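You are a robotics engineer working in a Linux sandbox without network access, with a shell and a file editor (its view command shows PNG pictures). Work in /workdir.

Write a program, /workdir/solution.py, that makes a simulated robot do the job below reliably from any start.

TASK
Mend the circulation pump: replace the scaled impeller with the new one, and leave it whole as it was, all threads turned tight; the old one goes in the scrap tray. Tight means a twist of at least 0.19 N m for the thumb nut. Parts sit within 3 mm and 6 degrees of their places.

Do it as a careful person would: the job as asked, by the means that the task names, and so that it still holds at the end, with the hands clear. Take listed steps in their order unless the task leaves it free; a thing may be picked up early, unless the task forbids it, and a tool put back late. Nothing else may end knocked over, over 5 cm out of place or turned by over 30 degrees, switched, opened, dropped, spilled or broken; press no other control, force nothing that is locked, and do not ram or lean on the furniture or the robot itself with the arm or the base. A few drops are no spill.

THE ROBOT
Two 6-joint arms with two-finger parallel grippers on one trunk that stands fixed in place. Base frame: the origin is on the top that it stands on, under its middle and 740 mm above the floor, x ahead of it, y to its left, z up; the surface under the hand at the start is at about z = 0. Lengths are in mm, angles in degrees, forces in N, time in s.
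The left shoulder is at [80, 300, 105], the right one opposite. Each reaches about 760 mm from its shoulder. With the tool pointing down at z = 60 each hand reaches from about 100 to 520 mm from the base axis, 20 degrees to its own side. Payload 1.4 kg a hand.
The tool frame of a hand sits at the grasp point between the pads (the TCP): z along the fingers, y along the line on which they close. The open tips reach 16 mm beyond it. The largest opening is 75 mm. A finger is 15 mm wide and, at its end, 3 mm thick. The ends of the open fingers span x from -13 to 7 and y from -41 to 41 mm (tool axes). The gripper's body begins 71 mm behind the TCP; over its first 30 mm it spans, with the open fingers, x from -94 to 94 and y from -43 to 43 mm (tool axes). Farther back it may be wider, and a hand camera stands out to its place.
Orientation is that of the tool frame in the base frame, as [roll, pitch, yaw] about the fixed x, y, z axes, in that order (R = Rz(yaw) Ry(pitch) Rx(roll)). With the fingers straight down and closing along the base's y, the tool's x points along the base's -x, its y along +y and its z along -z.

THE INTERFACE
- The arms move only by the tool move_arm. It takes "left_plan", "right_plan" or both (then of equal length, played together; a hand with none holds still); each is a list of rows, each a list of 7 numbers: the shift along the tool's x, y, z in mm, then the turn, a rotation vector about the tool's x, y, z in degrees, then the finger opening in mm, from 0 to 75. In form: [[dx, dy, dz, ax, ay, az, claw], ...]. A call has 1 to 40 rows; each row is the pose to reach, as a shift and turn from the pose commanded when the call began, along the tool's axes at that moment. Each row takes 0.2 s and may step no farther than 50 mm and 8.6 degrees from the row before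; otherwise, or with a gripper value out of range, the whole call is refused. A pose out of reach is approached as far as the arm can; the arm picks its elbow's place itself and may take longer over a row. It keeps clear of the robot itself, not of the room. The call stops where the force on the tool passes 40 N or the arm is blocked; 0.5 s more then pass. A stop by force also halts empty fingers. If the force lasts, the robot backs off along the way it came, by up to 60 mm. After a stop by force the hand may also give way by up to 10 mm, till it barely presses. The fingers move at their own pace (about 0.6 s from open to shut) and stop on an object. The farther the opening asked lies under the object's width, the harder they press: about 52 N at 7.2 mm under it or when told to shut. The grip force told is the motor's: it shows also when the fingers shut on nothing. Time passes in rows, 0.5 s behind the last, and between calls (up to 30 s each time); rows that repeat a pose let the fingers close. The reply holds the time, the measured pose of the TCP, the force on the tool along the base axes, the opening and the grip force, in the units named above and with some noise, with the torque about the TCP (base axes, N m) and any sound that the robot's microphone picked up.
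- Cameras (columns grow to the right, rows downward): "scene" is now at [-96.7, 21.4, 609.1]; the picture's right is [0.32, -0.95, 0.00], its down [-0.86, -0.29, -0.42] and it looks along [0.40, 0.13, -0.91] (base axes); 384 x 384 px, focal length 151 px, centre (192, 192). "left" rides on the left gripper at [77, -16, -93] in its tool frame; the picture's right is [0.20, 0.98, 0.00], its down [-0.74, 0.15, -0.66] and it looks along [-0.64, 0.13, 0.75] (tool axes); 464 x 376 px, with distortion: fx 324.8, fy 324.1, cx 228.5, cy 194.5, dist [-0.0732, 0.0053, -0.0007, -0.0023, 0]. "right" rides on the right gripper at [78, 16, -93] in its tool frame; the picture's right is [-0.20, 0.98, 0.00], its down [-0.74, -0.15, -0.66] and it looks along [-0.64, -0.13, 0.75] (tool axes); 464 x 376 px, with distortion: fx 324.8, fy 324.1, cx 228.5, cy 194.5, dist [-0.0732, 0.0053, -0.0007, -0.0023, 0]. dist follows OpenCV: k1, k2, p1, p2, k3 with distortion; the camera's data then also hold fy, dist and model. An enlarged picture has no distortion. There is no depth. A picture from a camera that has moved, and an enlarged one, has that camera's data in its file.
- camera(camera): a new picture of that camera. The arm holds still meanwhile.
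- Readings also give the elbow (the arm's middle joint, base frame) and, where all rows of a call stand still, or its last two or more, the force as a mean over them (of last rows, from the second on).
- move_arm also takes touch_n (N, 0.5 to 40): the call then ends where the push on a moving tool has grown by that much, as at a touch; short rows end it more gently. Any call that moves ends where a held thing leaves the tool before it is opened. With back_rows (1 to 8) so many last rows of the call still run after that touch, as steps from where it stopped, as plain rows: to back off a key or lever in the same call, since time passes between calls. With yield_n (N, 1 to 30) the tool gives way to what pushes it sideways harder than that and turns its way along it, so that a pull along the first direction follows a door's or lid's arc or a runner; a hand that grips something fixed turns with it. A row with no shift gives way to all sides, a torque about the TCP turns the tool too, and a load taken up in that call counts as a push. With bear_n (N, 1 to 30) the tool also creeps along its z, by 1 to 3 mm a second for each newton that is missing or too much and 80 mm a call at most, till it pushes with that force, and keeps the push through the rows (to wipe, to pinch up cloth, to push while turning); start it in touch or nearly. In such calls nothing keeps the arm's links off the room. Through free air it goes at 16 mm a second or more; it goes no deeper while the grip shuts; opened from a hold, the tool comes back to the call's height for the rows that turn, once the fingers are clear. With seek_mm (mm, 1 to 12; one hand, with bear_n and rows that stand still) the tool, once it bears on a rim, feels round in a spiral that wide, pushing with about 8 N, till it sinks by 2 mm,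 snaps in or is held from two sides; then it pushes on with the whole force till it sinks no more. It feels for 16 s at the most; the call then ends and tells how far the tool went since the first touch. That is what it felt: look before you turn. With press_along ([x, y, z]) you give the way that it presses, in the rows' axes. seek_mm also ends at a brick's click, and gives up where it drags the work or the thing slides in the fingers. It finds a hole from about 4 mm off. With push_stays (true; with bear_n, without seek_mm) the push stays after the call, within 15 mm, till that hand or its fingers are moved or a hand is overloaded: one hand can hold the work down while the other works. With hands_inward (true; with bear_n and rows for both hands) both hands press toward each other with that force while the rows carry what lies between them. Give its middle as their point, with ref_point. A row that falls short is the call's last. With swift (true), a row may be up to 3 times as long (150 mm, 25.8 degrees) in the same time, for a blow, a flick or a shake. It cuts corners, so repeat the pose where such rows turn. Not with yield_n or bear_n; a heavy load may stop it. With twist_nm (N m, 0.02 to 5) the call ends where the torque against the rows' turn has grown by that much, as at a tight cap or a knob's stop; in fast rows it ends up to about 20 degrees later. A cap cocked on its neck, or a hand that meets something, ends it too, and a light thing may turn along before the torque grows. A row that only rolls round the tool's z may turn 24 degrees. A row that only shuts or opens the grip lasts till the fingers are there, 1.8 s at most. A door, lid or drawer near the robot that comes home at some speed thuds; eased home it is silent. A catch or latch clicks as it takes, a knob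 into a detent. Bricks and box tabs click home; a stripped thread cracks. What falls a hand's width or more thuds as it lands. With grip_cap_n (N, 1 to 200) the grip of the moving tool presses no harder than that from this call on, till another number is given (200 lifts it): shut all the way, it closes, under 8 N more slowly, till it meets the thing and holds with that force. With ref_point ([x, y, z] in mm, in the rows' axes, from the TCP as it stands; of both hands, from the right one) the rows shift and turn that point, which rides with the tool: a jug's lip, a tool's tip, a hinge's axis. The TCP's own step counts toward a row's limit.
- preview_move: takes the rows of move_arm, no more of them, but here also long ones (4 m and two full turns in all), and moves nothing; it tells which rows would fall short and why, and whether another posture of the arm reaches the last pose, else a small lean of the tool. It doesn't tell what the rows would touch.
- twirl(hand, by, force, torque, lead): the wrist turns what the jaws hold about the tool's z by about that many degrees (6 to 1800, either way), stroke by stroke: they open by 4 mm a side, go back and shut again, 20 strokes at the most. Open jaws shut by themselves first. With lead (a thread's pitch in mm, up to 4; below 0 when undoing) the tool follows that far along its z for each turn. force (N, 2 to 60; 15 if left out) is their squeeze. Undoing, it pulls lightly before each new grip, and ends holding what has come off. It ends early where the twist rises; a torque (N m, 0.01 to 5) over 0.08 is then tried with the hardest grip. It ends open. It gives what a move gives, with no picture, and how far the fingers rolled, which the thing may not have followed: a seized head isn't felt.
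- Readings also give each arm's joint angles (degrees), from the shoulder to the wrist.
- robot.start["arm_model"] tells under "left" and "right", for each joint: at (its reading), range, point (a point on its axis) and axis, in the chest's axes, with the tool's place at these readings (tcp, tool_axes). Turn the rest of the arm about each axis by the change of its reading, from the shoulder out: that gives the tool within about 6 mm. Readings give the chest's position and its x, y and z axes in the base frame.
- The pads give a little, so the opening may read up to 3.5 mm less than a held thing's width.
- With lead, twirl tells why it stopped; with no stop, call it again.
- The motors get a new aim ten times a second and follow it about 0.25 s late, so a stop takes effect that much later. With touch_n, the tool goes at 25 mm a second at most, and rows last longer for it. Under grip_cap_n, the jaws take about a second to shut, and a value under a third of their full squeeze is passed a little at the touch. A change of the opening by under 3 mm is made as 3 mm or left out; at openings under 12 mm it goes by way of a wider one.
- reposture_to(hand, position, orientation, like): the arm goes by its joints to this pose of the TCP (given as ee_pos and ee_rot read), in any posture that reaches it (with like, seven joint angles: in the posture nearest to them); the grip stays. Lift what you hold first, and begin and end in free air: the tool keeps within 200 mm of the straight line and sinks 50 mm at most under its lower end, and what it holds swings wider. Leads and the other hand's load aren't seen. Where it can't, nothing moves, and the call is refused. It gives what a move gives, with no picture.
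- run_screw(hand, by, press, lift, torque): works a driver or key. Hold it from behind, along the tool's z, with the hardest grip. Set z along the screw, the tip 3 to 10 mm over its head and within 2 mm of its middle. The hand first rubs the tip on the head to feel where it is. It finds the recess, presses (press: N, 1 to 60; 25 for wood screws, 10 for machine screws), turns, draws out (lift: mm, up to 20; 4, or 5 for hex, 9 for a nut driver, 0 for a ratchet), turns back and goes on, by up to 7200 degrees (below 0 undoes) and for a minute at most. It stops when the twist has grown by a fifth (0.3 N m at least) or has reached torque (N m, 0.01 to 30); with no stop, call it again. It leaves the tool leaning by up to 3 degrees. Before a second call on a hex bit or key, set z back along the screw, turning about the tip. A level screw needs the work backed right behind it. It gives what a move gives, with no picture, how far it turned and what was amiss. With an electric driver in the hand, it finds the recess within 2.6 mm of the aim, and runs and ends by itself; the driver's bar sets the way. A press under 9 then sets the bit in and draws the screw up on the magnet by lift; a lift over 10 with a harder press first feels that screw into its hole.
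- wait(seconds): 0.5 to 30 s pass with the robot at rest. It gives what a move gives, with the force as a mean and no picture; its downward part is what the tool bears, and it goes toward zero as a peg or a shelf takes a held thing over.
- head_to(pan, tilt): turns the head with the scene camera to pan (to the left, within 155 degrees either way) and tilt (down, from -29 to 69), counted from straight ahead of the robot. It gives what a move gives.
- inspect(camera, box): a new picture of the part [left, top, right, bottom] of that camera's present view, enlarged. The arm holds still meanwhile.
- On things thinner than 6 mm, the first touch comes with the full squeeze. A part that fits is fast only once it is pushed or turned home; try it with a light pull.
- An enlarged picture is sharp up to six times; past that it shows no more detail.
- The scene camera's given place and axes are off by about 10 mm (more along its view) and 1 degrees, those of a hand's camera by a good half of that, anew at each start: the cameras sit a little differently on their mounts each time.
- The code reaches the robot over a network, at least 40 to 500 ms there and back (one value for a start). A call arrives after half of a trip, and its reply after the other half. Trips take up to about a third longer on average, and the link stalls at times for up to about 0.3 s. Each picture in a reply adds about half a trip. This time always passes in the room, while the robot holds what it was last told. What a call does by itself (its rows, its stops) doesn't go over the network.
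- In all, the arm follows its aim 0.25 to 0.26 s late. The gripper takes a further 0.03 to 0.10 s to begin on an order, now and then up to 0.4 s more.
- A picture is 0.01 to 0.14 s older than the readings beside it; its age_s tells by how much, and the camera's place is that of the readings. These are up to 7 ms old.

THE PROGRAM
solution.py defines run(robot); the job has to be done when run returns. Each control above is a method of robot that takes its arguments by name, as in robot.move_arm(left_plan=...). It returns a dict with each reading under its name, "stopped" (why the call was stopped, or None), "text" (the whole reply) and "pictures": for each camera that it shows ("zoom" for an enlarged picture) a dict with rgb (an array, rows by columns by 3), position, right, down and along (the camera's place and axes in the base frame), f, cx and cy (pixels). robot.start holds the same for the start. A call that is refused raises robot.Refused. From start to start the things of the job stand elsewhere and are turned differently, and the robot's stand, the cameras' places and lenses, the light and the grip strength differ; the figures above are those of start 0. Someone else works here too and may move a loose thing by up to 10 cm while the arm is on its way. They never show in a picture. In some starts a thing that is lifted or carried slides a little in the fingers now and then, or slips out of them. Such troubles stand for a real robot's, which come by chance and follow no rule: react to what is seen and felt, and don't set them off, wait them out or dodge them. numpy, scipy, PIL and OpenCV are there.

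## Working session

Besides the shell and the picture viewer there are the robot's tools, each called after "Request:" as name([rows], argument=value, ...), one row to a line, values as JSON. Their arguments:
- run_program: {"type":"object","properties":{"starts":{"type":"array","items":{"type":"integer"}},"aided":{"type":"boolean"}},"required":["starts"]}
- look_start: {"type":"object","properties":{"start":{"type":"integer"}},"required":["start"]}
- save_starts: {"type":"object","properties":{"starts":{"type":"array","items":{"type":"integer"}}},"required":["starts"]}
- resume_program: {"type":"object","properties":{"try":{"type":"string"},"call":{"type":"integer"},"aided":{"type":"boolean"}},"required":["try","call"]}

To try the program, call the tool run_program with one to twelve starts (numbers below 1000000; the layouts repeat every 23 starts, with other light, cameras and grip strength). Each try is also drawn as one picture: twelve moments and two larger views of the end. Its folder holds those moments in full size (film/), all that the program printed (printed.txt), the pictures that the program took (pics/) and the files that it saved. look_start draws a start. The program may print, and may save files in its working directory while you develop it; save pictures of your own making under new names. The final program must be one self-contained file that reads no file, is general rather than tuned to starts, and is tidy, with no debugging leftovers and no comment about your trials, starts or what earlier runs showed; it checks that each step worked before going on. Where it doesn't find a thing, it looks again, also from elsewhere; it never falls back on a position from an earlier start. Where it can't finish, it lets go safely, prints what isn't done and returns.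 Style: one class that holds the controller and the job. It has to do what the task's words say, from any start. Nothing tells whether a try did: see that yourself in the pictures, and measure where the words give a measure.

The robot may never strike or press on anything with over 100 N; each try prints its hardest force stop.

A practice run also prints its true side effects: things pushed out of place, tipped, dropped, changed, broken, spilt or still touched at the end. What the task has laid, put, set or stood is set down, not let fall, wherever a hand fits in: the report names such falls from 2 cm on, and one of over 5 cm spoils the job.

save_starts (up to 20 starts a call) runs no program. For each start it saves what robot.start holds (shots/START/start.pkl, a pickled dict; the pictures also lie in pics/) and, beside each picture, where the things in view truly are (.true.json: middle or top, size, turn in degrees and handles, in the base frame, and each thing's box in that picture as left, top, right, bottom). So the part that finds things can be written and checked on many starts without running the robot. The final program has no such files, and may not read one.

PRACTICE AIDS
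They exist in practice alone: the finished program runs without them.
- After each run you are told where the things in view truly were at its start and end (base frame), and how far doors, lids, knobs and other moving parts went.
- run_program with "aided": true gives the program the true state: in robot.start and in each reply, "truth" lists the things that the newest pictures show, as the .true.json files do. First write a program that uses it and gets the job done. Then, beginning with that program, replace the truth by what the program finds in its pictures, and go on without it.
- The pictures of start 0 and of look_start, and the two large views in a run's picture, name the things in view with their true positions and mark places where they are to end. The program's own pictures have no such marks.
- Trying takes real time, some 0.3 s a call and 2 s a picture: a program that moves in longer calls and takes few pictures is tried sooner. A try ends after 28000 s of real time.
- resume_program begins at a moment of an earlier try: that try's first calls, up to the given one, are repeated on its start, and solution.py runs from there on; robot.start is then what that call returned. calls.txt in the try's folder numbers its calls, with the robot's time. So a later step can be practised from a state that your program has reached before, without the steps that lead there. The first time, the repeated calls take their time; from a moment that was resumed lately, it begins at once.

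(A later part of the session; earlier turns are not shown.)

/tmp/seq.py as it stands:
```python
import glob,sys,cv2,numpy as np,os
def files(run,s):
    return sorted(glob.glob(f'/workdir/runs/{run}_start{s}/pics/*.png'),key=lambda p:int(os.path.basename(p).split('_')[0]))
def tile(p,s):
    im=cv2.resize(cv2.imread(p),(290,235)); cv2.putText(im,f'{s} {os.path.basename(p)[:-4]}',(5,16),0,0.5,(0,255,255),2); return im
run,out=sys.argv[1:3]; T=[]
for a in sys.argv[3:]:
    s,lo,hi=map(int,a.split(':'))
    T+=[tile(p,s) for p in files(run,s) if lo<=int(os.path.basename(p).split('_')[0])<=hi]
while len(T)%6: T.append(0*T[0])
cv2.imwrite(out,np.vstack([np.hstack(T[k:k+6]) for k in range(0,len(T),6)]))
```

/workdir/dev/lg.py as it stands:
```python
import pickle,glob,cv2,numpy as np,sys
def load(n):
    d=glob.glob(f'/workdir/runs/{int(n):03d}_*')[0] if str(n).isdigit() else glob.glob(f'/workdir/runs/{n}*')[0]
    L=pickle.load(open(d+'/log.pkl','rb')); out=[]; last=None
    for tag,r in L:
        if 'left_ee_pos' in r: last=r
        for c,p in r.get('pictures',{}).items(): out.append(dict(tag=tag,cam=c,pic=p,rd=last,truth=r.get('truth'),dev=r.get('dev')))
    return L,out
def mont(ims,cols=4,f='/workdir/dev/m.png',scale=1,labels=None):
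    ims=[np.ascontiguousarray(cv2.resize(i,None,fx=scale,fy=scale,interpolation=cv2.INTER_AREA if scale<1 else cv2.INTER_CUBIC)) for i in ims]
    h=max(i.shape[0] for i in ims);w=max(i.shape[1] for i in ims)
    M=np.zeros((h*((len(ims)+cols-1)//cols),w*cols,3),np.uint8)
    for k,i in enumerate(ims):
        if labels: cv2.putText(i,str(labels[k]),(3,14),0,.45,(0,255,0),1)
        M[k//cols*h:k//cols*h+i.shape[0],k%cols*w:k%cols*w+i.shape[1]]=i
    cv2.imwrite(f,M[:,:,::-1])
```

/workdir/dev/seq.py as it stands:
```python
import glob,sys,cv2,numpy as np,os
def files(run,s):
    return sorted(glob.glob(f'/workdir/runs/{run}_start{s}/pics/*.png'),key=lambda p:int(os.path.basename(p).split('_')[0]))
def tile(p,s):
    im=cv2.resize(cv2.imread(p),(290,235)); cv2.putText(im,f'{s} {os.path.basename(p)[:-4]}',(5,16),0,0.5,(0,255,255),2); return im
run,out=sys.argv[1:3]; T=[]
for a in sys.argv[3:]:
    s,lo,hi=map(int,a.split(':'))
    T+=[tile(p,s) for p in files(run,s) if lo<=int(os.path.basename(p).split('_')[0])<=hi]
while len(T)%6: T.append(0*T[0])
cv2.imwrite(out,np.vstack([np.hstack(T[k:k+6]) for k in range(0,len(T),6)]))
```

View /tmp/m_nuts.png

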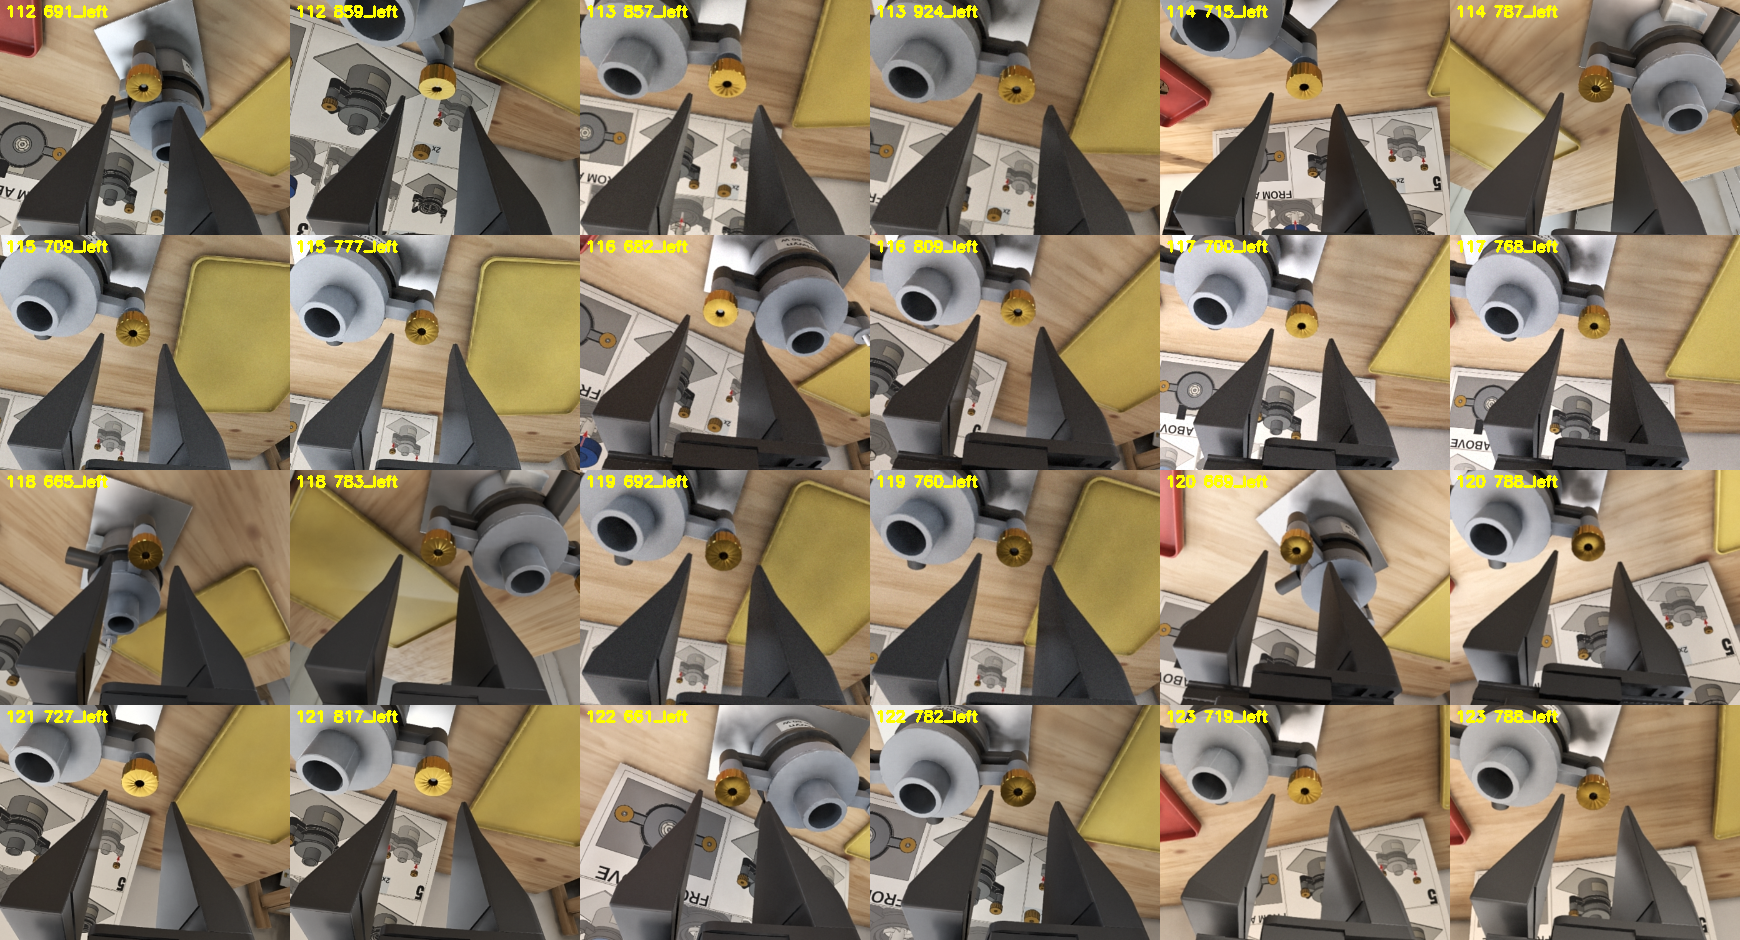

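Request:
run_program(starts=[124,125,126,127,128,129,130,131,132,133,134,135], aided=false)

```text
start 124: the program ran to its end; ended at 1068 s after 711 calls; force stops 0; side effects: none; picture: runs/026_start124/film.png
truly, at the start (base frame, mm): pump motor middle [280.0, 113.0, 57.0], turned -101.0 degrees; new impeller middle [280.0, 316.0, 18.0], turned -91.0 degrees; pump cover middle [276.0, 114.0, 105.0], turned -101.0 degrees; thumb nut middle [288.0, 181.0, 109.0], turned -101.0 degrees; thumb nut middle [263.0, 47.0, 109.0], turned -101.0 degrees; scrap top [399.0, -205.0, 4.0], turned -95.0 degrees; parts tray middle [371.0, 374.0, 6.0], turned -91.0 degrees; scrap tray middle [399.0, -205.0, 13.0], turned -95.0 degrees; leaflet middle [635.0, 50.0, 133.0], turned -90.0 degrees
truly, at the end (base frame, mm): pump motor middle [280.0, 113.0, 57.0], turned -102.0 degrees; new impeller middle [275.0, 114.0, 82.0], turned -138.0 degrees; pump cover middle [276.0, 113.0, 105.0], turned -102.0 degrees; thumb nut middle [289.0, 180.0, 109.0], turned 145.0 degrees; thumb nut middle [261.0, 47.0, 109.0], turned -148.0 degrees; scaled impeller middle [377.0, -175.0, 18.0], turned -117.0 degrees; scrap top [399.0, -205.0, 4.0], turned -95.0 degrees; scrap tray middle [399.0, -205.0, 13.0], turned -95.0 degrees; parts tray middle [371.0, 374.0, 6.0], turned -91.0 degrees; leaflet middle [635.0, 50.0, 133.0], turned -90.0 degrees

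start 125: the program ran to its end; ended at 1038 s after 696 calls; force stops 0; side effects: none; picture: runs/026_start125/film.png
truly, at the start (base frame, mm): pump motor middle [347.0, 271.0, 57.0], turned -144.0 degrees; new impeller middle [477.0, 453.0, 18.0], turned -125.0 degrees; guide ring middle [344.0, 275.0, 88.0], turned -144.0 degrees; pump cover middle [344.0, 275.0, 105.0], turned -144.0 degrees; thumb nut middle [399.0, 315.0, 109.0], turned -144.0 degrees; thumb nut middle [289.0, 235.0, 109.0], turned -144.0 degrees; scaled impeller middle [344.0, 275.0, 82.0], turned -144.0 degrees; scrap top [222.0, 39.0, 4.0], turned -132.0 degrees; parts tray middle [585.0, 451.0, 6.0], turned -125.0 degrees; leaflet middle [555.0, 11.0, 133.0], turned -135.0 degrees; scrap tray middle [222.0, 39.0, 13.0], turned -132.0 degrees
truly, at the end (base frame, mm): pump motor middle [347.0, 271.0, 57.0], turned -144.0 degrees; new impeller middle [344.0, 275.0, 82.0], turned -148.0 degrees; pump cover middle [343.0, 275.0, 105.0], turned -143.0 degrees; thumb nut middle [289.0, 235.0, 109.0], turned 97.0 degrees; scaled impeller middle [220.0, 43.0, 18.0], turned 161.0 degrees; scrap top [222.0, 39.0, 4.0], turned -132.0 degrees; scrap tray middle [222.0, 39.0, 13.0], turned -132.0 degrees; leaflet middle [555.0, 11.0, 133.0], turned -135.0 degrees; parts tray middle [585.0, 451.0, 6.0], turned -125.0 degrees

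start 126: the program ran to its end; ended at 1082 s after 801 calls; force stops 0; side effects: none; picture: runs/026_start126/film.png
truly, at the start (base frame, mm): pump motor middle [413.0, 129.0, 57.0], turned -95.0 degrees; new impeller middle [489.0, 400.0, 18.0], turned -133.0 degrees; pump cover middle [408.0, 129.0, 105.0], turned -95.0 degrees; thumb nut middle [415.0, 197.0, 109.0], turned -95.0 degrees; thumb nut middle [402.0, 61.0, 109.0], turned -95.0 degrees; scrap top [208.0, -37.0, 4.0], turned -155.0 degrees; parts tray middle [595.0, 383.0, 6.0], turned -133.0 degrees; scrap tray middle [208.0, -37.0, 13.0], turned -155.0 degrees; leaflet middle [555.0, -60.0, 133.0], turned -135.0 degrees
truly, at the end (base frame, mm): pump motor middle [413.0, 129.0, 57.0], turned -95.0 degrees; new impeller middle [408.0, 130.0, 82.0], turned -169.0 degrees; pump cover middle [408.0, 129.0, 105.0], turned -96.0 degrees; thumb nut middle [402.0, 62.0, 109.0], turned 170.0 degrees; scaled impeller middle [209.0, -38.0, 18.0], turned -136.0 degrees; scrap top [208.0, -37.0, 4.0], turned -155.0 degrees; scrap tray middle [208.0, -37.0, 13.0], turned -155.0 degrees; leaflet middle [555.0, -60.0, 133.0], turned -135.0 degrees

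start 127: the program ran to its end; ended at 1060 s after 685 calls; force stops 0; side effects: none; picture: runs/026_start127/film.png
truly, at the start (base frame, mm): pump motor middle [339.0, 166.0, 57.0], turned -92.0 degrees; new impeller middle [529.0, 403.0, 18.0], turned -156.0 degrees; pump cover middle [334.0, 166.0, 105.0], turned -92.0 degrees; thumb nut middle [336.0, 234.0, 109.0], turned -92.0 degrees; thumb nut middle [332.0, 98.0, 109.0], turned -92.0 degrees; scrap top [209.0, -49.0, 4.0], turned -131.0 degrees; parts tray middle [621.0, 345.0, 6.0], turned -156.0 degrees; leaflet middle [501.0, -110.0, 133.0], turned -134.0 degrees; scrap tray middle [209.0, -49.0, 13.0], turned -131.0 degrees
truly, at the end (base frame, mm): pump motor middle [338.0, 165.0, 57.0], turned -92.0 degrees; new impeller middle [333.0, 166.0, 82.0], turned 166.0 degrees; pump cover middle [333.0, 166.0, 105.0], turned -93.0 degrees; thumb nut middle [336.0, 234.0, 109.0], turned -175.0 degrees; thumb nut middle [331.0, 98.0, 109.0], turned -165.0 degrees; scaled impeller middle [211.0, -51.0, 18.0], turned -133.0 degrees; scrap top [209.0, -49.0, 4.0], turned -131.0 degrees; leaflet middle [501.0, -110.0, 133.0], turned -134.0 degrees; scrap tray middle [209.0, -49.0, 13.0], turned -131.0 degrees

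start 128: the program ran to its end; ended at 1019 s after 756 calls; force stops 0; side effects: none; picture: runs/026_start128/film.png
truly, at the start (base frame, mm): pump motor middle [410.0, 163.0, 57.0], turned -120.0 degrees; new impeller middle [477.0, 357.0, 18.0], turned -135.0 degrees; pump cover middle [405.0, 165.0, 105.0], turned -120.0 degrees; thumb nut middle [439.0, 224.0, 109.0], turned -120.0 degrees; thumb nut middle [371.0, 107.0, 109.0], turned -120.0 degrees; scrap top [197.0, -42.0, 4.0], turned -140.0 degrees; parts tray middle [583.0, 336.0, 6.0], turned -135.0 degrees; scrap tray middle [197.0, -42.0, 13.0], turned -140.0 degrees; leaflet middle [555.0, -60.0, 133.0], turned -135.0 degrees
truly, at the end (base frame, mm): pump motor middle [408.0, 163.0, 57.0], turned -121.0 degrees; new impeller middle [404.0, 166.0, 82.0], turned -164.0 degrees; pump cover middle [403.0, 167.0, 105.0], turned -121.0 degrees; thumb nut middle [439.0, 224.0, 109.0], turned 127.0 degrees; thumb nut middle [369.0, 108.0, 109.0], turned 130.0 degrees; scaled impeller middle [202.0, -42.0, 18.0], turned -166.0 degrees; scrap top [197.0, -42.0, 4.0], turned -140.0 degrees; scrap tray middle [197.0, -42.0, 13.0], turned -140.0 degrees; leaflet middle [555.0, -60.0, 133.0], turned -135.0 degrees

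start 129: the program ran to its end; ended at 1204 s after 798 calls; force stops 0; side effects: none; picture: runs/026_start129/film.png
truly, at the start (base frame, mm): pump motor middle [370.0, 331.0, 57.0], turned -177.0 degrees; guide ring middle [370.0, 336.0, 88.0], turned -177.0 degrees; pump cover middle [370.0, 336.0, 105.0], turned -177.0 degrees; thumb nut middle [438.0, 339.0, 109.0], turned -177.0 degrees; thumb nut middle [302.0, 332.0, 109.0], turned -177.0 degrees; scrap top [316.0, 38.0, 4.0], turned -132.0 degrees; scrap tray middle [316.0, 38.0, 13.0], turned -132.0 degrees; parts tray middle [709.0, 417.0, 6.0], turned -144.0 degrees; leaflet middle [575.0, -21.0, 133.0], turned -139.0 degrees
truly, at the end (base frame, mm): pump motor middle [370.0, 331.0, 57.0], turned -177.0 degrees; new impeller middle [370.0, 336.0, 82.0], turned -111.0 degrees; pump cover middle [370.0, 336.0, 105.0], turned -177.0 degrees; thumb nut middle [302.0, 332.0, 109.0], turned -171.0 degrees; scaled impeller middle [317.0, 38.0, 18.0], turned 130.0 degrees; scrap top [316.0, 38.0, 4.0], turned -132.0 degrees; scrap tray middle [316.0, 38.0, 13.0], turned -132.0 degrees; leaflet middle [575.0, -21.0, 133.0], turned -139.0 degrees

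start 130: the program ran to its end; ended at 557 s after 338 calls; force stops 0; side effects: none; picture: runs/026_start130/film.png
truly, at the start (base frame, mm): pump motor middle [332.0, 82.0, 57.0], turned -121.0 degrees; new impeller middle [273.0, 318.0, 18.0], turned -87.0 degrees; pump cover middle [328.0, 84.0, 105.0], turned -121.0 degrees; thumb nut middle [293.0, 26.0, 109.0], turned -121.0 degrees; scrap top [370.0, -191.0, 4.0], turned -86.0 degrees; parts tray middle [360.0, 382.0, 6.0], turned -87.0 degrees; scrap tray middle [370.0, -191.0, 13.0], turned -86.0 degrees; leaflet middle [635.0, 50.0, 133.0], turned -90.0 degrees
truly, at the end (base frame, mm): pump motor middle [332.0, 82.0, 57.0], turned -121.0 degrees; new impeller middle [273.0, 318.0, 18.0], turned -87.0 degrees; guide ring middle [344.0, 391.0, 13.0], turned -65.0 degrees; pump cover middle [162.0, 70.0, 23.0], turned -103.0 degrees; thumb nut middle [186.0, -49.0, 8.0], turned 108.0 degrees; scaled impeller middle [433.0, 339.0, 18.0], turned -69.0 degrees; scrap top [370.0, -191.0, 4.0], turned -86.0 degrees; scrap tray middle [370.0, -191.0, 13.0], turned -86.0 degrees; parts tray middle [360.0, 382.0, 6.0], turned -87.0 degrees; leaflet middle [635.0, 50.0, 133.0], turned -90.0 degrees
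Stopped: the scrap tray is nowhere to be seen. Not done: scrapping the old impeller, gathering the thumb nuts, fitting the new impeller, fitting the guide ring, fitting the cover, tightening a thumb nut, tightening a thumb nut, checking the scrap tray.

start 131: the program ran to its end; ended at 1268 s after 745 calls; force stops 0; side effects: none; picture: runs/026_start131/film.png
truly, at the start (base frame, mm): pump motor middle [220.0, 407.0, 57.0], turned -79.0 degrees; new impeller middle [113.0, 622.0, 18.0], turned -89.0 degrees; pump cover middle [216.0, 406.0, 105.0], turned -79.0 degrees; scrap top [218.0, 144.0, 4.0], turned -101.0 degrees; parts tray middle [201.0, 684.0, 6.0], turned -89.0 degrees; leaflet middle [485.0, 350.0, 133.0], turned -90.0 degrees; tea towel middle [84.0, -550.0, 12.0], its own corners [[-59.0, -411.0, 1.0], [-40.0, -654.0, 1.0], [212.0, -677.0, 1.0], [209.0, -445.0, 1.0]], 48% lying open
truly, at the end (base frame, mm): pump motor middle [220.0, 407.0, 57.0], turned -79.0 degrees; new impeller middle [215.0, 406.0, 82.0], turned -130.0 degrees; pump cover middle [214.0, 406.0, 105.0], turned -79.0 degrees; scaled impeller middle [218.0, 142.0, 18.0], turned -158.0 degrees; scrap top [218.0, 144.0, 4.0], turned -101.0 degrees; parts tray middle [201.0, 684.0, 6.0], turned -89.0 degrees; leaflet middle [485.0, 350.0, 133.0], turned -90.0 degrees; scrap tray middle [218.0, 144.0, 13.0], turned -101.0 degrees; tea towel middle [84.0, -550.0, 12.0], its own corners [[-59.0, -411.0, 1.0], [-40.0, -654.0, 1.0], [212.0, -677.0, 1.0], [209.0, -445.0, 1.0]], 48% lying open

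start 132: the program ran to its end; ended at 1020 s after 718 calls; force stops 0; side effects: none; picture: runs/026_start132/film.png
truly, at the start (base frame, mm): pump motor middle [263.0, 301.0, 57.0], turned -113.0 degrees; new impeller middle [438.0, 392.0, 18.0], turned -133.0 degrees; pump cover middle [258.0, 303.0, 105.0], turned -113.0 degrees; thumb nut middle [231.0, 240.0, 109.0], turned -113.0 degrees; scrap top [187.0, -12.0, 4.0], turned -143.0 degrees; parts tray middle [545.0, 373.0, 6.0], turned -133.0 degrees; leaflet middle [520.0, -25.0, 133.0], turned -135.0 degrees; scrap tray middle [187.0, -12.0, 13.0], turned -143.0 degrees
truly, at the end (base frame, mm): pump motor middle [262.0, 301.0, 57.0], turned -112.0 degrees; new impeller middle [257.0, 303.0, 82.0], turned -145.0 degrees; pump cover middle [258.0, 303.0, 105.0], turned -112.0 degrees; thumb nut middle [283.0, 366.0, 109.0], turned 116.0 degrees; thumb nut middle [231.0, 240.0, 109.0], turned 129.0 degrees; scaled impeller middle [185.0, -9.0, 18.0], turned 179.0 degrees; scrap top [187.0, -12.0, 4.0], turned -143.0 degrees; leaflet middle [520.0, -25.0, 133.0], turned -135.0 degrees; scrap tray middle [187.0, -12.0, 13.0], turned -143.0 degrees; parts tray middle [545.0, 373.0, 6.0], turned -133.0 degrees

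start 133: the program ran to its end; ended at 1248 s after 737 calls; force stops 0; side effects: none; picture: runs/026_start133/film.png
truly, at the start (base frame, mm): pump motor middle [348.0, 151.0, 57.0], turned -170.0 degrees; new impeller middle [449.0, 350.0, 18.0], turned -136.0 degrees; pump cover middle [347.0, 155.0, 105.0], turned -170.0 degrees; thumb nut middle [414.0, 168.0, 109.0], turned -170.0 degrees; thumb nut middle [280.0, 143.0, 109.0], turned -170.0 degrees; scrap top [216.0, -24.0, 4.0], turned -121.0 degrees; parts tray middle [555.0, 326.0, 6.0], turned -136.0 degrees; scrap tray middle [216.0, -24.0, 13.0], turned -121.0 degrees; leaflet middle [555.0, -60.0, 133.0], turned -135.0 degrees
truly, at the end (base frame, mm): pump motor middle [348.0, 150.0, 57.0], turned -169.0 degrees; new impeller middle [347.0, 155.0, 82.0], turned -170.0 degrees; pump cover middle [347.0, 155.0, 105.0], turned -170.0 degrees; thumb nut middle [414.0, 168.0, 109.0], turned 28.0 degrees; thumb nut middle [280.0, 143.0, 109.0], turned 104.0 degrees; scaled impeller middle [215.0, -24.0, 18.0], turned 153.0 degrees; scrap top [216.0, -24.0, 4.0], turned -121.0 degrees; scrap tray middle [216.0, -24.0, 13.0], turned -121.0 degrees; leaflet middle [555.0, -60.0, 133.0], turned -135.0 degrees; parts tray middle [555.0, 326.0, 6.0], turned -136.0 degrees

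start 134: the program ran to its end; ended at 1221 s after 850 calls; force stops 0; side effects: none; picture: runs/026_start134/film.png
truly, at the start (base frame, mm): pump motor middle [349.0, 249.0, 57.0], turned -136.0 degrees; new impeller middle [479.0, 458.0, 18.0], turned -136.0 degrees; guide ring middle [345.0, 253.0, 88.0], turned -136.0 degrees; pump cover middle [345.0, 253.0, 105.0], turned -136.0 degrees; thumb nut middle [394.0, 300.0, 109.0], turned -136.0 degrees; thumb nut middle [297.0, 205.0, 109.0], turned -136.0 degrees; scaled impeller middle [345.0, 253.0, 82.0], turned -136.0 degrees; scrap top [202.0, 36.0, 4.0], turned -142.0 degrees; parts tray middle [584.0, 435.0, 6.0], turned -136.0 degrees; leaflet middle [555.0, 11.0, 133.0], turned -135.0 degrees; scrap tray middle [202.0, 36.0, 13.0], turned -142.0 degrees
truly, at the end (base frame, mm): pump motor middle [349.0, 249.0, 57.0], turned -135.0 degrees; pump cover middle [345.0, 253.0, 105.0], turned -135.0 degrees; thumb nut middle [394.0, 301.0, 109.0], turned 13.0 degrees; thumb nut middle [297.0, 205.0, 109.0], turned 97.0 degrees; scaled impeller middle [201.0, 40.0, 18.0], turned 172.0 degrees; scrap top [202.0, 36.0, 4.0], turned -142.0 degrees; scrap tray middle [202.0, 36.0, 13.0], turned -142.0 degrees; leaflet middle [555.0, 11.0, 133.0], turned -135.0 degrees; parts tray middle [584.0, 435.0, 6.0], turned -136.0 degrees

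start 135: the program ran to its end; ended at 1256 s after 852 calls; force stops 0; side effects: none; picture: runs/026_start135/film.png
truly, at the start (base frame, mm): pump motor middle [411.0, 114.0, 57.0], turned -179.0 degrees; new impeller middle [456.0, 347.0, 18.0], turned -137.0 degrees; pump cover middle [410.0, 119.0, 105.0], turned -179.0 degrees; thumb nut middle [342.0, 118.0, 109.0], turned -179.0 degrees; scrap top [232.0, -25.0, 4.0], turned -126.0 degrees; parts tray middle [561.0, 322.0, 6.0], turned -137.0 degrees; scrap tray middle [232.0, -25.0, 13.0], turned -126.0 degrees; leaflet middle [560.0, -59.0, 133.0], turned -134.0 degrees
truly, at the end (base frame, mm): pump motor middle [411.0, 115.0, 57.0], turned -178.0 degrees; new impeller middle [411.0, 120.0, 82.0], turned -170.0 degrees; pump cover middle [411.0, 119.0, 105.0], turned -178.0 degrees; thumb nut middle [343.0, 117.0, 109.0], turned 55.0 degrees; scaled impeller middle [234.0, -23.0, 18.0], turned 142.0 degrees; scrap top [232.0, -25.0, 4.0], turned -126.0 degrees; scrap tray middle [232.0, -25.0, 13.0], turned -126.0 degrees; leaflet middle [560.0, -59.0, 133.0], turned -134.0 degrees
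```

```bash
cd /workdir; for d in runs/026_start*; do echo "$d: [$(head -c 60 $d/printed.txt)]"; done; ls runs/026_start130/pics | grep png | sort -n | tail -75 | tr '\n' ' '; sed -n '235,340p' runs/026_start130/calls.txt | awk '{printf "%s:%s ", $1, substr($4,1,4)}'; python dev/seq.py 026 /tmp/a.png 130:290:400
```

```text
runs/026_start124: []
runs/026_start125: []
runs/026_start126: []
runs/026_start127: []
runs/026_start128: []
runs/026_start129: []
runs/026_start130: [Stopped: the scrap tray is nowhere to be seen. Not done: scr]
runs/026_start131: []
runs/026_start132: []
runs/026_start133: []
runs/026_start134: []
runs/026_start135: []
006_left.png 009_left.png 012_left.png 014_left.png 017_left.png 019_left.png 022_left.png 024_left.png 027_left.png 030_left.png 031_zoom.png 036_left.png 039_left.png 050_left.png 055_left.png 060_left.png 065_left.png 070_left.png 075_left.png 080_left.png 085_left.png 090_left.png 095_left.png 100_left.png 102_left.png 105_left.png 112_left.png 122_left.png 125_left.png 137_left.png 143_left.png 149_left.png 158_left.png 163_left.png 167_left.png 172_left.png 176_left.png 181_left.png 185_left.png 190_left.png 194_left.png 199_left.png 203_left.png 205_left.png 209_left.png 214_left.png 221_left.png 226_left.png 236_left.png 239_left.png 247_left.png 261_left.png 264_left.png 276_left.png 281_left.png 284_left.png 296_left.png 300_left.png 314_left.png 317_left.png 322_left.png 339_left.png 343_left.png 345_left.png 347_scene.png 348_zoom.png 349_zoom.png 350_zoom.png 352_left.png 355_scene.png 356_zoom.png 357_zoom.png 358_zoom.png 361_left.png 374_left.png 235:move 236:move 237:move 238:move 239:move 240:move 241:move 242:came 243:prev 244:move 245:move 246:came 247:move 248:move 249:came 250:move 251:move 252:move 253:move 254:move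 255:move 256:move 257:move 258:move 259:move 260:move 261:came 262:prev 263:move 264:came 265:move 266:move 267:move 268:move 269:move 270:move 271:move 272:move 273:move 274:move 275:move 276:move 277:move 278:came 279:prev 280:move 281:came 282:move 283:move 284:move 285:came 286:move 287:move 288:move 289:move 290:move 291:move 292:move 293:move 294:move 295:move 296:move 297:move 298:move 299:move 300:move 301:move 302:came 303:move 304:move 305:came 306:move 307:came 308:move 309:came 310:insp 311:insp 312:insp 313:move 314:came 315:move 316:move 317:came 318:insp 319:insp 320:insp 321:prev 322:move 323:came 324:prev 325:move 326:move 327:move 328:move 329:move 330:move 331:move 332:move 333:move 334:move 335:move 336:came 337:move 338:move 
```

View /workdir/runs/026_start130/film.png

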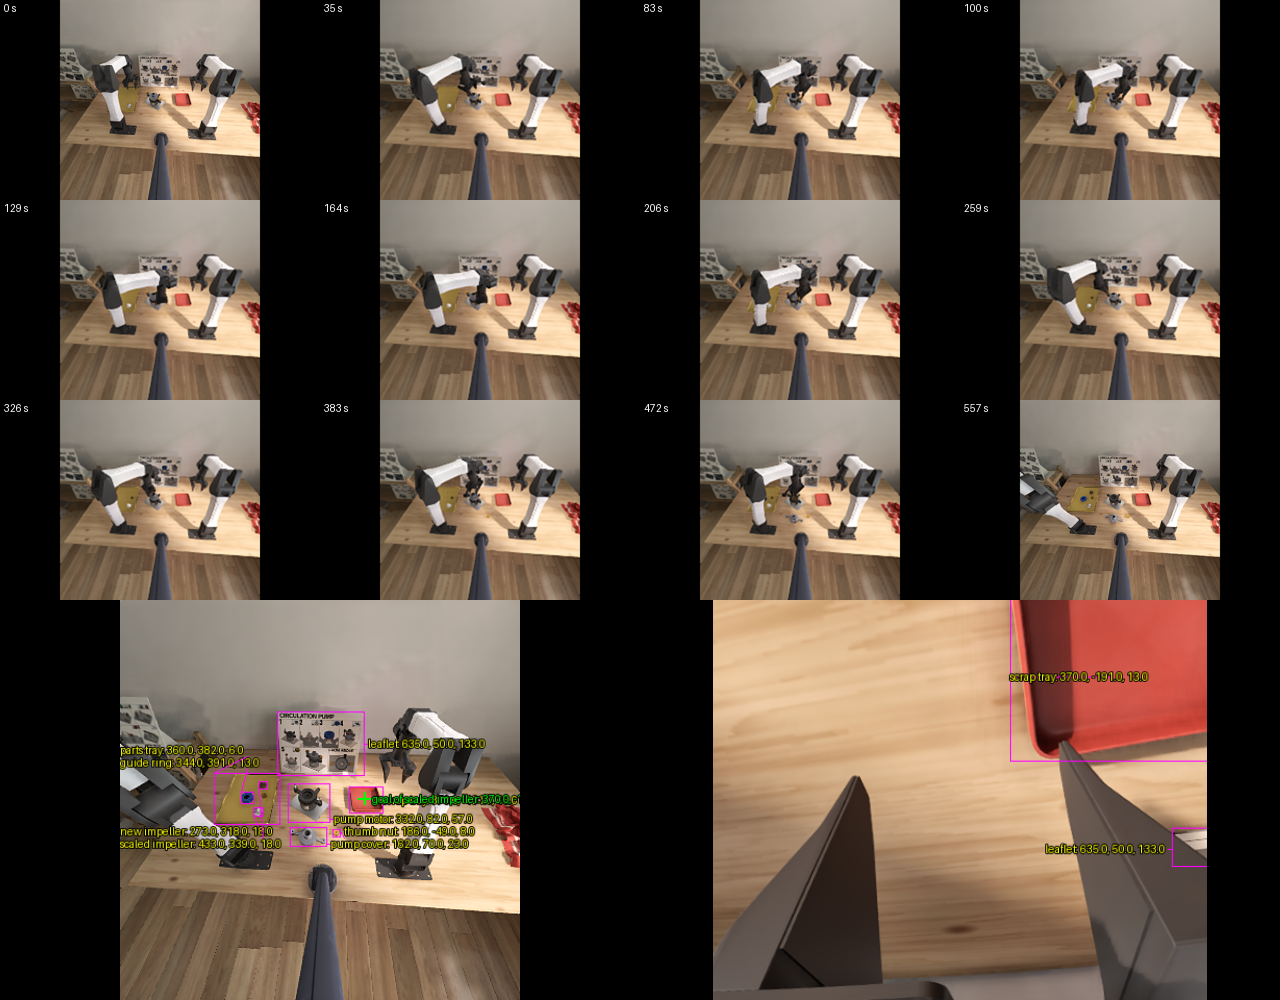

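```bash
cd /workdir; python - <<'EOF'
import cv2,numpy as np
d='runs/026_start130/pics/'
ims=[cv2.imread(d+f'{n}_left.png') for n in (339,343,345,352)]
cv2.imwrite('/tmp/a.png',np.hstack(ims))
EOF
cat runs/026_start130/pics/345_left.json; echo; cat runs/026_start130/pics/352_left.json; echo; cat dev/ck.py | head -40; cat dev/build.py; cat dev/dbg.py | head -120
```

```text
{"position": [236.7, -29.1, 211.7], "right": [0.7183, 0.6907, -0.0835], "down": [0.3418, -0.2458, 0.9071], "along": [0.606, -0.68, -0.4127], "f": 324.8, "cx": 228.5, "cy": 194.5, "fy": 324.1, "dist": [-0.0732, 0.0053, -0.0007, -0.0023, 0], "model": "radial", "age_s": 0.093}
{"position": [234.5, -30.4, 210.1], "right": [0.715, 0.6947, -0.079], "down": [0.3419, -0.2488, 0.9062], "along": [0.6099, -0.6749, -0.4154], "f": 324.8, "cx": 228.5, "cy": 194.5, "fy": 324.1, "dist": [-0.0732, 0.0053, -0.0007, -0.0023, 0], "model": "radial", "age_s": 0.085}
from sv import *
def ck(run,name):
    st=pickle.loads(pickle.load(open(f'/workdir/runs/{run}/marks.pkl','rb'))[name]); j=job(int(run.split('start')[1])%23); j.__dict__.update(st)
    for p in j.parts: p.shape=next(s for s in (NUT,RING,COVER,IMPELLER) if s[0][4]==p.shape[0][4]); p.blur=3.5; p.steady=.05; p.looks=[p.shape]+[KNURLED_NUT]*(p.shape is NUT)
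    return j
def desc(j,T): return 'r%3.0f az%.0f s%4.0f t%2.0f'%(j.radius(apply(T,PAD)),j.azimuth(apply(T,PAD)),wrap(yaw_of(T)-j.azimuth(apply(T,PAD))),slope_of(T@DOWN))
import sys,glob,pickle,base64,zlib
src=''.join(open(f'/workdir/dev/{n}.py').read()+'\n' for n in sys.argv[1].split('+'))
blob=None
if len(sys.argv)>2:
    d=glob.glob(f'/workdir/runs/{sys.argv[2]}*')[0];m=pickle.load(open(d+'/marks.pkl','rb'))[sys.argv[3]]
    print(d.split('/')[-1],'call',pickle.loads(m)['ncalls']);blob=base64.b64encode(zlib.compress(m)).decode()
open('/workdir/solution.py','w').write(src+f'\nBLOB={blob!r}\n')

import pickle, base64, zlib, time
np.set_printoptions(suppress=True, precision=2, linewidth=170)
_out = open('dbg.txt', 'w', buffering=1) if __import__('os').getcwd() != '/workdir/dev' else None
def say(*a): print(*a, file=_out)
class Dbg(Job):
    def __init__(self, robot):
        self.log, self.marks, self.ncalls, self.truth, self.depth, self.fits = [], {}, 0, {}, 0, []
        self.note(robot.start, "start")
        super().__init__(robot)
    def note(self, r, tag):
        k = 0
        for t in r.get("truth", ()):
            n = t["name"]
            if n == "thumb nut": n = "nut%d" % k; k += 1
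            self.truth[n] = t
        r = {k: v for k, v in r.items() if k != "text"}; r["n"] = self.ncalls
        if "pictures" in r and tag != "start": r["pictures"] = {c: dict(p, rgb=cv2.imencode(".jpg", p["rgb"], [1, 97, cv2.IMWRITE_JPEG_SAMPLING_FACTOR, cv2.IMWRITE_JPEG_SAMPLING_FACTOR_444])[1]) for c, p in r["pictures"].items()}
        self.log.append((tag, r))
    def call(self, name, **a):
        r = super().call(name, **a); self.ncalls += 1
        self.note(r, (name, {k: (v[-1] if k.endswith("plan") else v) for k, v in a.items()}))
        odd = [k[:150] + ('' if v is True or v is None else ' ' + str(v)[:100]) for k, v in r.items() if not k.startswith(("left_", "right_", "chest", "head", "left joints", "right joints", "stopped", "stops so far")) and k not in ("t", "text", "pictures", "truth", "arm_model")]
        if name not in ('preview_move', 'camera', 'inspect') and (r.get("stopped") or odd): say("   !", self.ncalls, r.get("t"), str(r.get("stopped"))[:150], odd)
        return r
    def snap(self):
        p = super().snap()
        self.log[-1][1]["dev"] = dict(tag=self.ncalls, tool=self.tool(), mount=self.mount.copy(), pump=getattr(self, "pump", None), width=self.state["left_gripper_width"], grasp=getattr(self, "grasp", None))
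        return p
    def enlarge(self, picture, p):
        z = super().enlarge(picture, p)
        self.log[-1][1]["dev"] = dict(tag=self.ncalls, tool=self.tool(), mount=self.mount.copy(), pump=self.pump, width=self.state["left_gripper_width"], pose=z["pose"], at=p)
        return z
    def identify(self, part, picture):
        self.mute = []; before = part.pose
        r = super().identify(part, picture)
        f, self.mute = self.mute, None
        self.log[-1][1]["dev"]["ident"] = dict(name=part.name, before=before, after=part.pose, ok=r, truth=self.truth.get(self.tname(part)), assembly=self.assembly(), loose=self.loose(part))
        ag = self.ags[-len(f) * len(part.looks):]; sc = np.reshape(ag, (len(f), -1)).mean(1); self.ags = []
        sl = np.array([slope_of(T) for T, _ in f])
        say("   " * self.depth + " ident", self.ncalls, part.name, r, " ".join("%d:%.2f" % (sl[m][sc[m].argmax()], sc[m].max()) for m in (sl < 10, (sl >= 10) & (sl < 65), (sl >= 65) & (sl < 150), sl >= 150) if m.any()), "-> slope %d" % slope_of(part.pose), self.err(part))
        return r
    def agreement(self, *a):
        r = super().agreement(*a); self.ags = getattr(self, "ags", []) + [r]
        return r
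    def overview(self):
        p = super().overview()
        for _, r in self.log[-16:]:
            if "zoom" in r.get("pictures", {}): r["pictures"] = {}
        self.log.append(("overview", dict(n=self.ncalls, pictures=dict(overview=dict({k: p[k] for k in ("pose", "f", "cx", "cy")}, rgb=cv2.imencode(".jpg", p["rgb"], [1, 97])[1])), truth=list(self.truth.values()))))
        return p
    def tname(self, part):
        if part.shape is NUT:
            c = [k for k in ("nut0", "nut1") if k in self.truth]
            P = self.where(part)
            return P is not None and min(c, key=lambda k: norm(np.array(self.truth[k]["centre"]) - apply(P, (0, 0, 8)))) if c else None
        return dict(cover="pump cover").get(part.name) or {"old impeller": "scaled impeller"}.get(part.name, part.name)
    def err(self, part):
        t = self.truth.get(self.tname(part))
        if not t or self.pump is None or self.where(part) is None: return ""
        P = self.where(part)
        return "| true %s tilt %s yaw %s err %s" % (t["centre"], t["tilt"], t["yaw"], (apply(P, (0, 0, part.height / 2)) - t["centre"]).round(1)) + (" rise %.1f" % part.rise if part.place == "pump" else "")
    def pose_text(self):
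        T = self.tool(); p = apply(T, PAD)
        return "r%.0f az%.0f z%.1f s%.0f t%.0f w%.1f F%s" % (self.radius(p), self.azimuth(p), p[2], wrap(yaw_of(T) - self.azimuth(p)), slope_of(T @ DOWN), self.state["left_gripper_width"], self.state["left_force"])
    def fit(self, picture, shape, pose, height, spread, others=(), **k):
        T, share = super().fit(picture, shape, pose, height, spread, others, **k)
        if getattr(self, "mute", None) is not None: self.mute.append((T, share)); return T, share
        name = {id(NUT): "nut", id(RING): "ring", id(COVER): "cover", id(IMPELLER): "imp"}.get(id(shape), "pump%d" % len(shape))
        self.fits.append((self.ncalls, shape, inv(picture["pose"]) @ T, share))
        say("   " * self.depth + " fit", self.ncalls, name, "%.2f" % share, vec_of(inv(pose @ up(height)) @ T @ up(height)).round(1))
        return T, share
    def scan(self, *a, **k):
        f = super().scan(*a, **k)
        say("   " * self.depth + " scan", [(round(s, 2), P[:2, 3].round().tolist(), round(yaw_of(P))) for s, P in f[:4]])
        return f
    def tighten(self, *a):
        n = len(self.log); r = super().tighten(*a)
        say("   twists", [(x["left_moment"][2], x["left_gripper_force"]) for _, x in self.log[n:-1]])
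        return r
    def fit_offsets(self, s):
        super().fit_offsets(s); say("   offsets", self.offsets, self.pump[:2, 3])
    def spares_body(self, T):
        r = super().spares_body(T)
        if not r: say("   body in the way", T[:3, 3])
        return r
    def steps(self):
        for k, (name, step) in enumerate(super().steps()):
            def f(k=k, step=step):
                self.stage = k; self.checkpoint("s%d" % k); step()
            if k >= getattr(self, "stage", 0): yield name, f
    def checkpoint(self, name):
        state = {k: v for k, v in self.__dict__.items() if k not in ("robot", "log", "marks", "fits")}
        state["state"] = {k: v for k, v in self.state.items() if k not in ("pictures", "arm_model")}
        self.marks[name] = pickle.dumps(state)
        say("== checkpoint", name, self.ncalls, self.state["t"])
    @classmethod
    def resume(cls, robot, blob):
        self = cls.__new__(cls)
        self.__dict__.update(pickle.loads(zlib.decompress(base64.b64decode(blob))))
        self.robot, self.log, self.marks, self.fits, self.depth = robot, [], {}, [], 0
        for p in self.parts: p.shape = next(s for s in (NUT, RING, COVER, IMPELLER) if s[0][4] == p.shape[0][4]); p.blur = 2.0 if p.shape is RING else 3.5; p.tips = 45 if p.shape in (RING, COVER) else 180; p.steady = getattr(p, 'steady', .05); p.looks = [p.shape] + [KNURLED_NUT] * (p.shape is NUT)
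        return self
    def save(self):
        pickle.dump(self.log, open("log.pkl", "wb")); pickle.dump(self.marks, open("marks.pkl", "wb")); pickle.dump(self.fits, open("fits.pkl", "wb"))
def _trace(name):
    inner = getattr(Dbg, name)
    def f(self, *a, **k):
        part = next((x for x in a if isinstance(x, SimpleNamespace)), self.held)
        args = " ".join(x.name + "/" + x.place if isinstance(x, SimpleNamespace) else str(x) for x in a if isinstance(x, (SimpleNamespace, str, int, float)))
        if name not in BRIEF: say("   " * self.depth + ">", name, args, "call", self.ncalls, "t", self.state["t"])
        self.depth += 1
        try: r = inner(self, *a, **k)
        finally: self.depth -= 1
        say("   " * self.depth + "<", name, args if name in BRIEF else "", r if isinstance(r, (bool, np.bool_, str, tuple)) else "%.2f" % r if isinstance(r, float) else "", self.pose_text(), self.err(part) if part else "")
        return r
    setattr(Dbg, name, f)
BRIEF = "slide_to watch sight gauge see_scrap_tray stroke let_go glance plan_strokes".split()
for _n in BRIEF + "find_pump calibrate survey search take lose set_down feel_guide insert unscrew screw tighten straddle gather".split():
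    if hasattr(Job, _n): _trace(_n)
```

View /tmp/a.png

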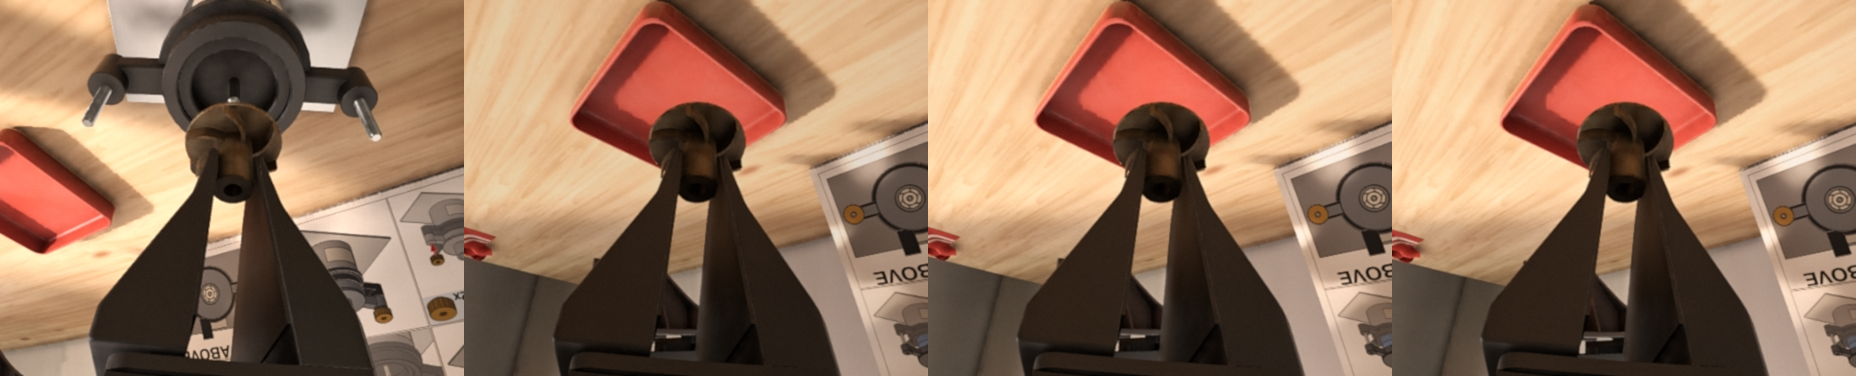

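```bash
cd /workdir/dev; cat sv.py | head -40; grep -h -B1 "< see_scrap_tray" ../runs/0{19,20,22,24}*/dbg.txt | grep scan | awk '{print $2}' | tr -d '[(,' | sort -n | tr '\n' ' '; echo; for f in ../runs/0{17,18,19,20,22,24}*/dbg.txt; do s=$(grep -B1 "< see_scrap_tray" $f | grep scan | awk '{print $2}' | tr -d '[(,' | tr '\n' ' '); n=${f##*start}; n=${n%%/*}; echo "L$((n%23)) ${f:8:3}_$n $s"; done | sort -V | awk '{printf "%s | ",$0}'
```

```text
import sys;sys.path.insert(0,'..')
import glob
exec(compile(''.join(open(f).read() for f in sorted(glob.glob('p[0-9].py'))),'all.py','exec'))
open('all.py','w').write(''.join(open(f).read() for f in sorted(glob.glob('p[0-9].py'))))
from lg import *
np.set_printoptions(suppress=True,precision=2,linewidth=170)
def folder(i): return [d.split('/')[-1] for d in sorted(glob.glob(f'/workdir/runs/01[45]_start{i}'))][0]
def job(i):
    class R: start=pickle.load(open(f'/workdir/shots/{i%23 if i>39 else i}/start.pkl','rb'))
    return Job(R)
def loadrun(name):
    L=pickle.load(open(f'/workdir/runs/{name}/log.pkl','rb')); out=[]; last=None
    for tag,r in L:
        if 'left_ee_pos' in r: last=r
        for c,p in r.get('pictures',{}).items():
            if p['rgb'].ndim<3: p['rgb']=cv2.imdecode(p['rgb'],1)
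            out.append(dict(n=r.get('n'),tag=tag,cam=c,pic=p,rd=last,truth=r.get('truth'),dev=r.get('dev')))
    return L,out
def hand(j,p):
    d=p['dev']; j.mount=d['mount']; j.state=dict(p['rd'],left_gripper_width=d['width'])
    j.call=lambda *a,**k: dict(pictures=dict(left=p['pic'])); j.tool=lambda: d['tool']
    pic=Job.snap(j); del j.call, j.tool
    return pic
def tdict(t): 
    o={}
    for x in t:
        n=x['name']
        if n=='thumb nut': n='nut1' if 'nut0' in o else 'nut0'
        o[n]=x
    return o
0.4 0.42 0.42 0.43 0.44 0.46 0.46 0.48 0.5 0.5 0.52 0.52 0.52 0.52 0.52 0.52 0.54 0.54 0.54 0.55 0.56 0.56 0.56 0.56 0.56 0.57 0.57 0.57 0.58 0.58 0.58 0.58 0.58 0.58 0.58 0.58 0.59 0.59 0.59 0.59 0.59 0.59 0.6 0.6 0.6 0.6 0.6 0.6 0.61 0.61 0.61 0.61 0.61 0.61 0.62 0.62 0.62 0.62 0.62 0.62 0.62 0.62 0.62 0.63 0.63 0.64 0.64 0.64 0.65 0.65 0.65 0.66 0.66 0.67 0.67 0.67 0.67 0.67 0.67 0.68 0.68 0.68 0.68 0.69 0.69 0.69 0.69 0.69 0.69 0.69 0.7 0.7 0.7 0.7 0.7 0.7 0.7 0.71 0.71 0.71 0.72 0.72 0.72 0.72 0.72 0.73 0.73 0.73 0.73 0.73 0.76 0.77 0.83 
L0 017_0  | L1 019_1 0.42 0.52 0.54  | L2 019_2 0.46 0.43 0.42  | L3 019_3 0.54 0.69  | L3 020_3 0.56 0.68 0.62  | L4 019_4 0.57 0.62 0.67  | L5 019_5 0.58 0.7  | L5 020_5 0.59 0.7 0.66  | L6 019_6 0.46 0.67 0.61  | L6 022_52 0.44 0.67 0.6  | L7 017_7  | L7 022_53 0.56 0.69 0.71  | L8 019_8 0.56 0.68 0.67  | L8 024_100 0.59 0.62 0.6  | L9 017_9  | L9 018_9  | L9 022_55 0.5 0.58  | L9 024_101 0.48 0.57 0.59  | L10 019_10 0.63 0.72 0.64  | L10 024_102 0.55 0.62 0.66  | L11 019_11 0.69 0.7 0.6  | L11 022_57 0.64 0.73 0.68  | L11 024_103 0.69 0.73 0.73  | L12 019_12 0.69 0.72 0.63  | L12 024_104 0.58 0.64 0.6  | L13 020_13  | L13 022_13 0.7 0.65 0.61  | L13 022_59 0.6 0.58 0.59  | L13 024_105 0.72 0.73 0.67  | L14 017_14  |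 L14 022_60 0.59 0.59 0.56  | L14 024_106 0.73 0.61 0.7 0.62  | L15 020_15 0.52 0.72 0.76  | L15 024_107 0.4 0.58 0.57  | L16 017_16  | L16 019_16 0.58 0.72 0.7  | L16 022_62  | L16 024_108 0.52 0.62 0.61  | L17 020_17 0.69 0.77 0.83  | L17 024_109 0.68  | L18 022_64 0.62 0.7 0.65  | L18 024_110 0.5 0.58 0.56  | L19 022_65 0.62 0.58 0.71  | L19 024_111  | L20 017_20  | L20 022_66 0.54 0.6 0.52  | L21 020_21 0.65 0.71 0.69  | L22 019_22 0.61 0.67 0.52  | L22 022_68 0.62 0.61 0.52  | 
```

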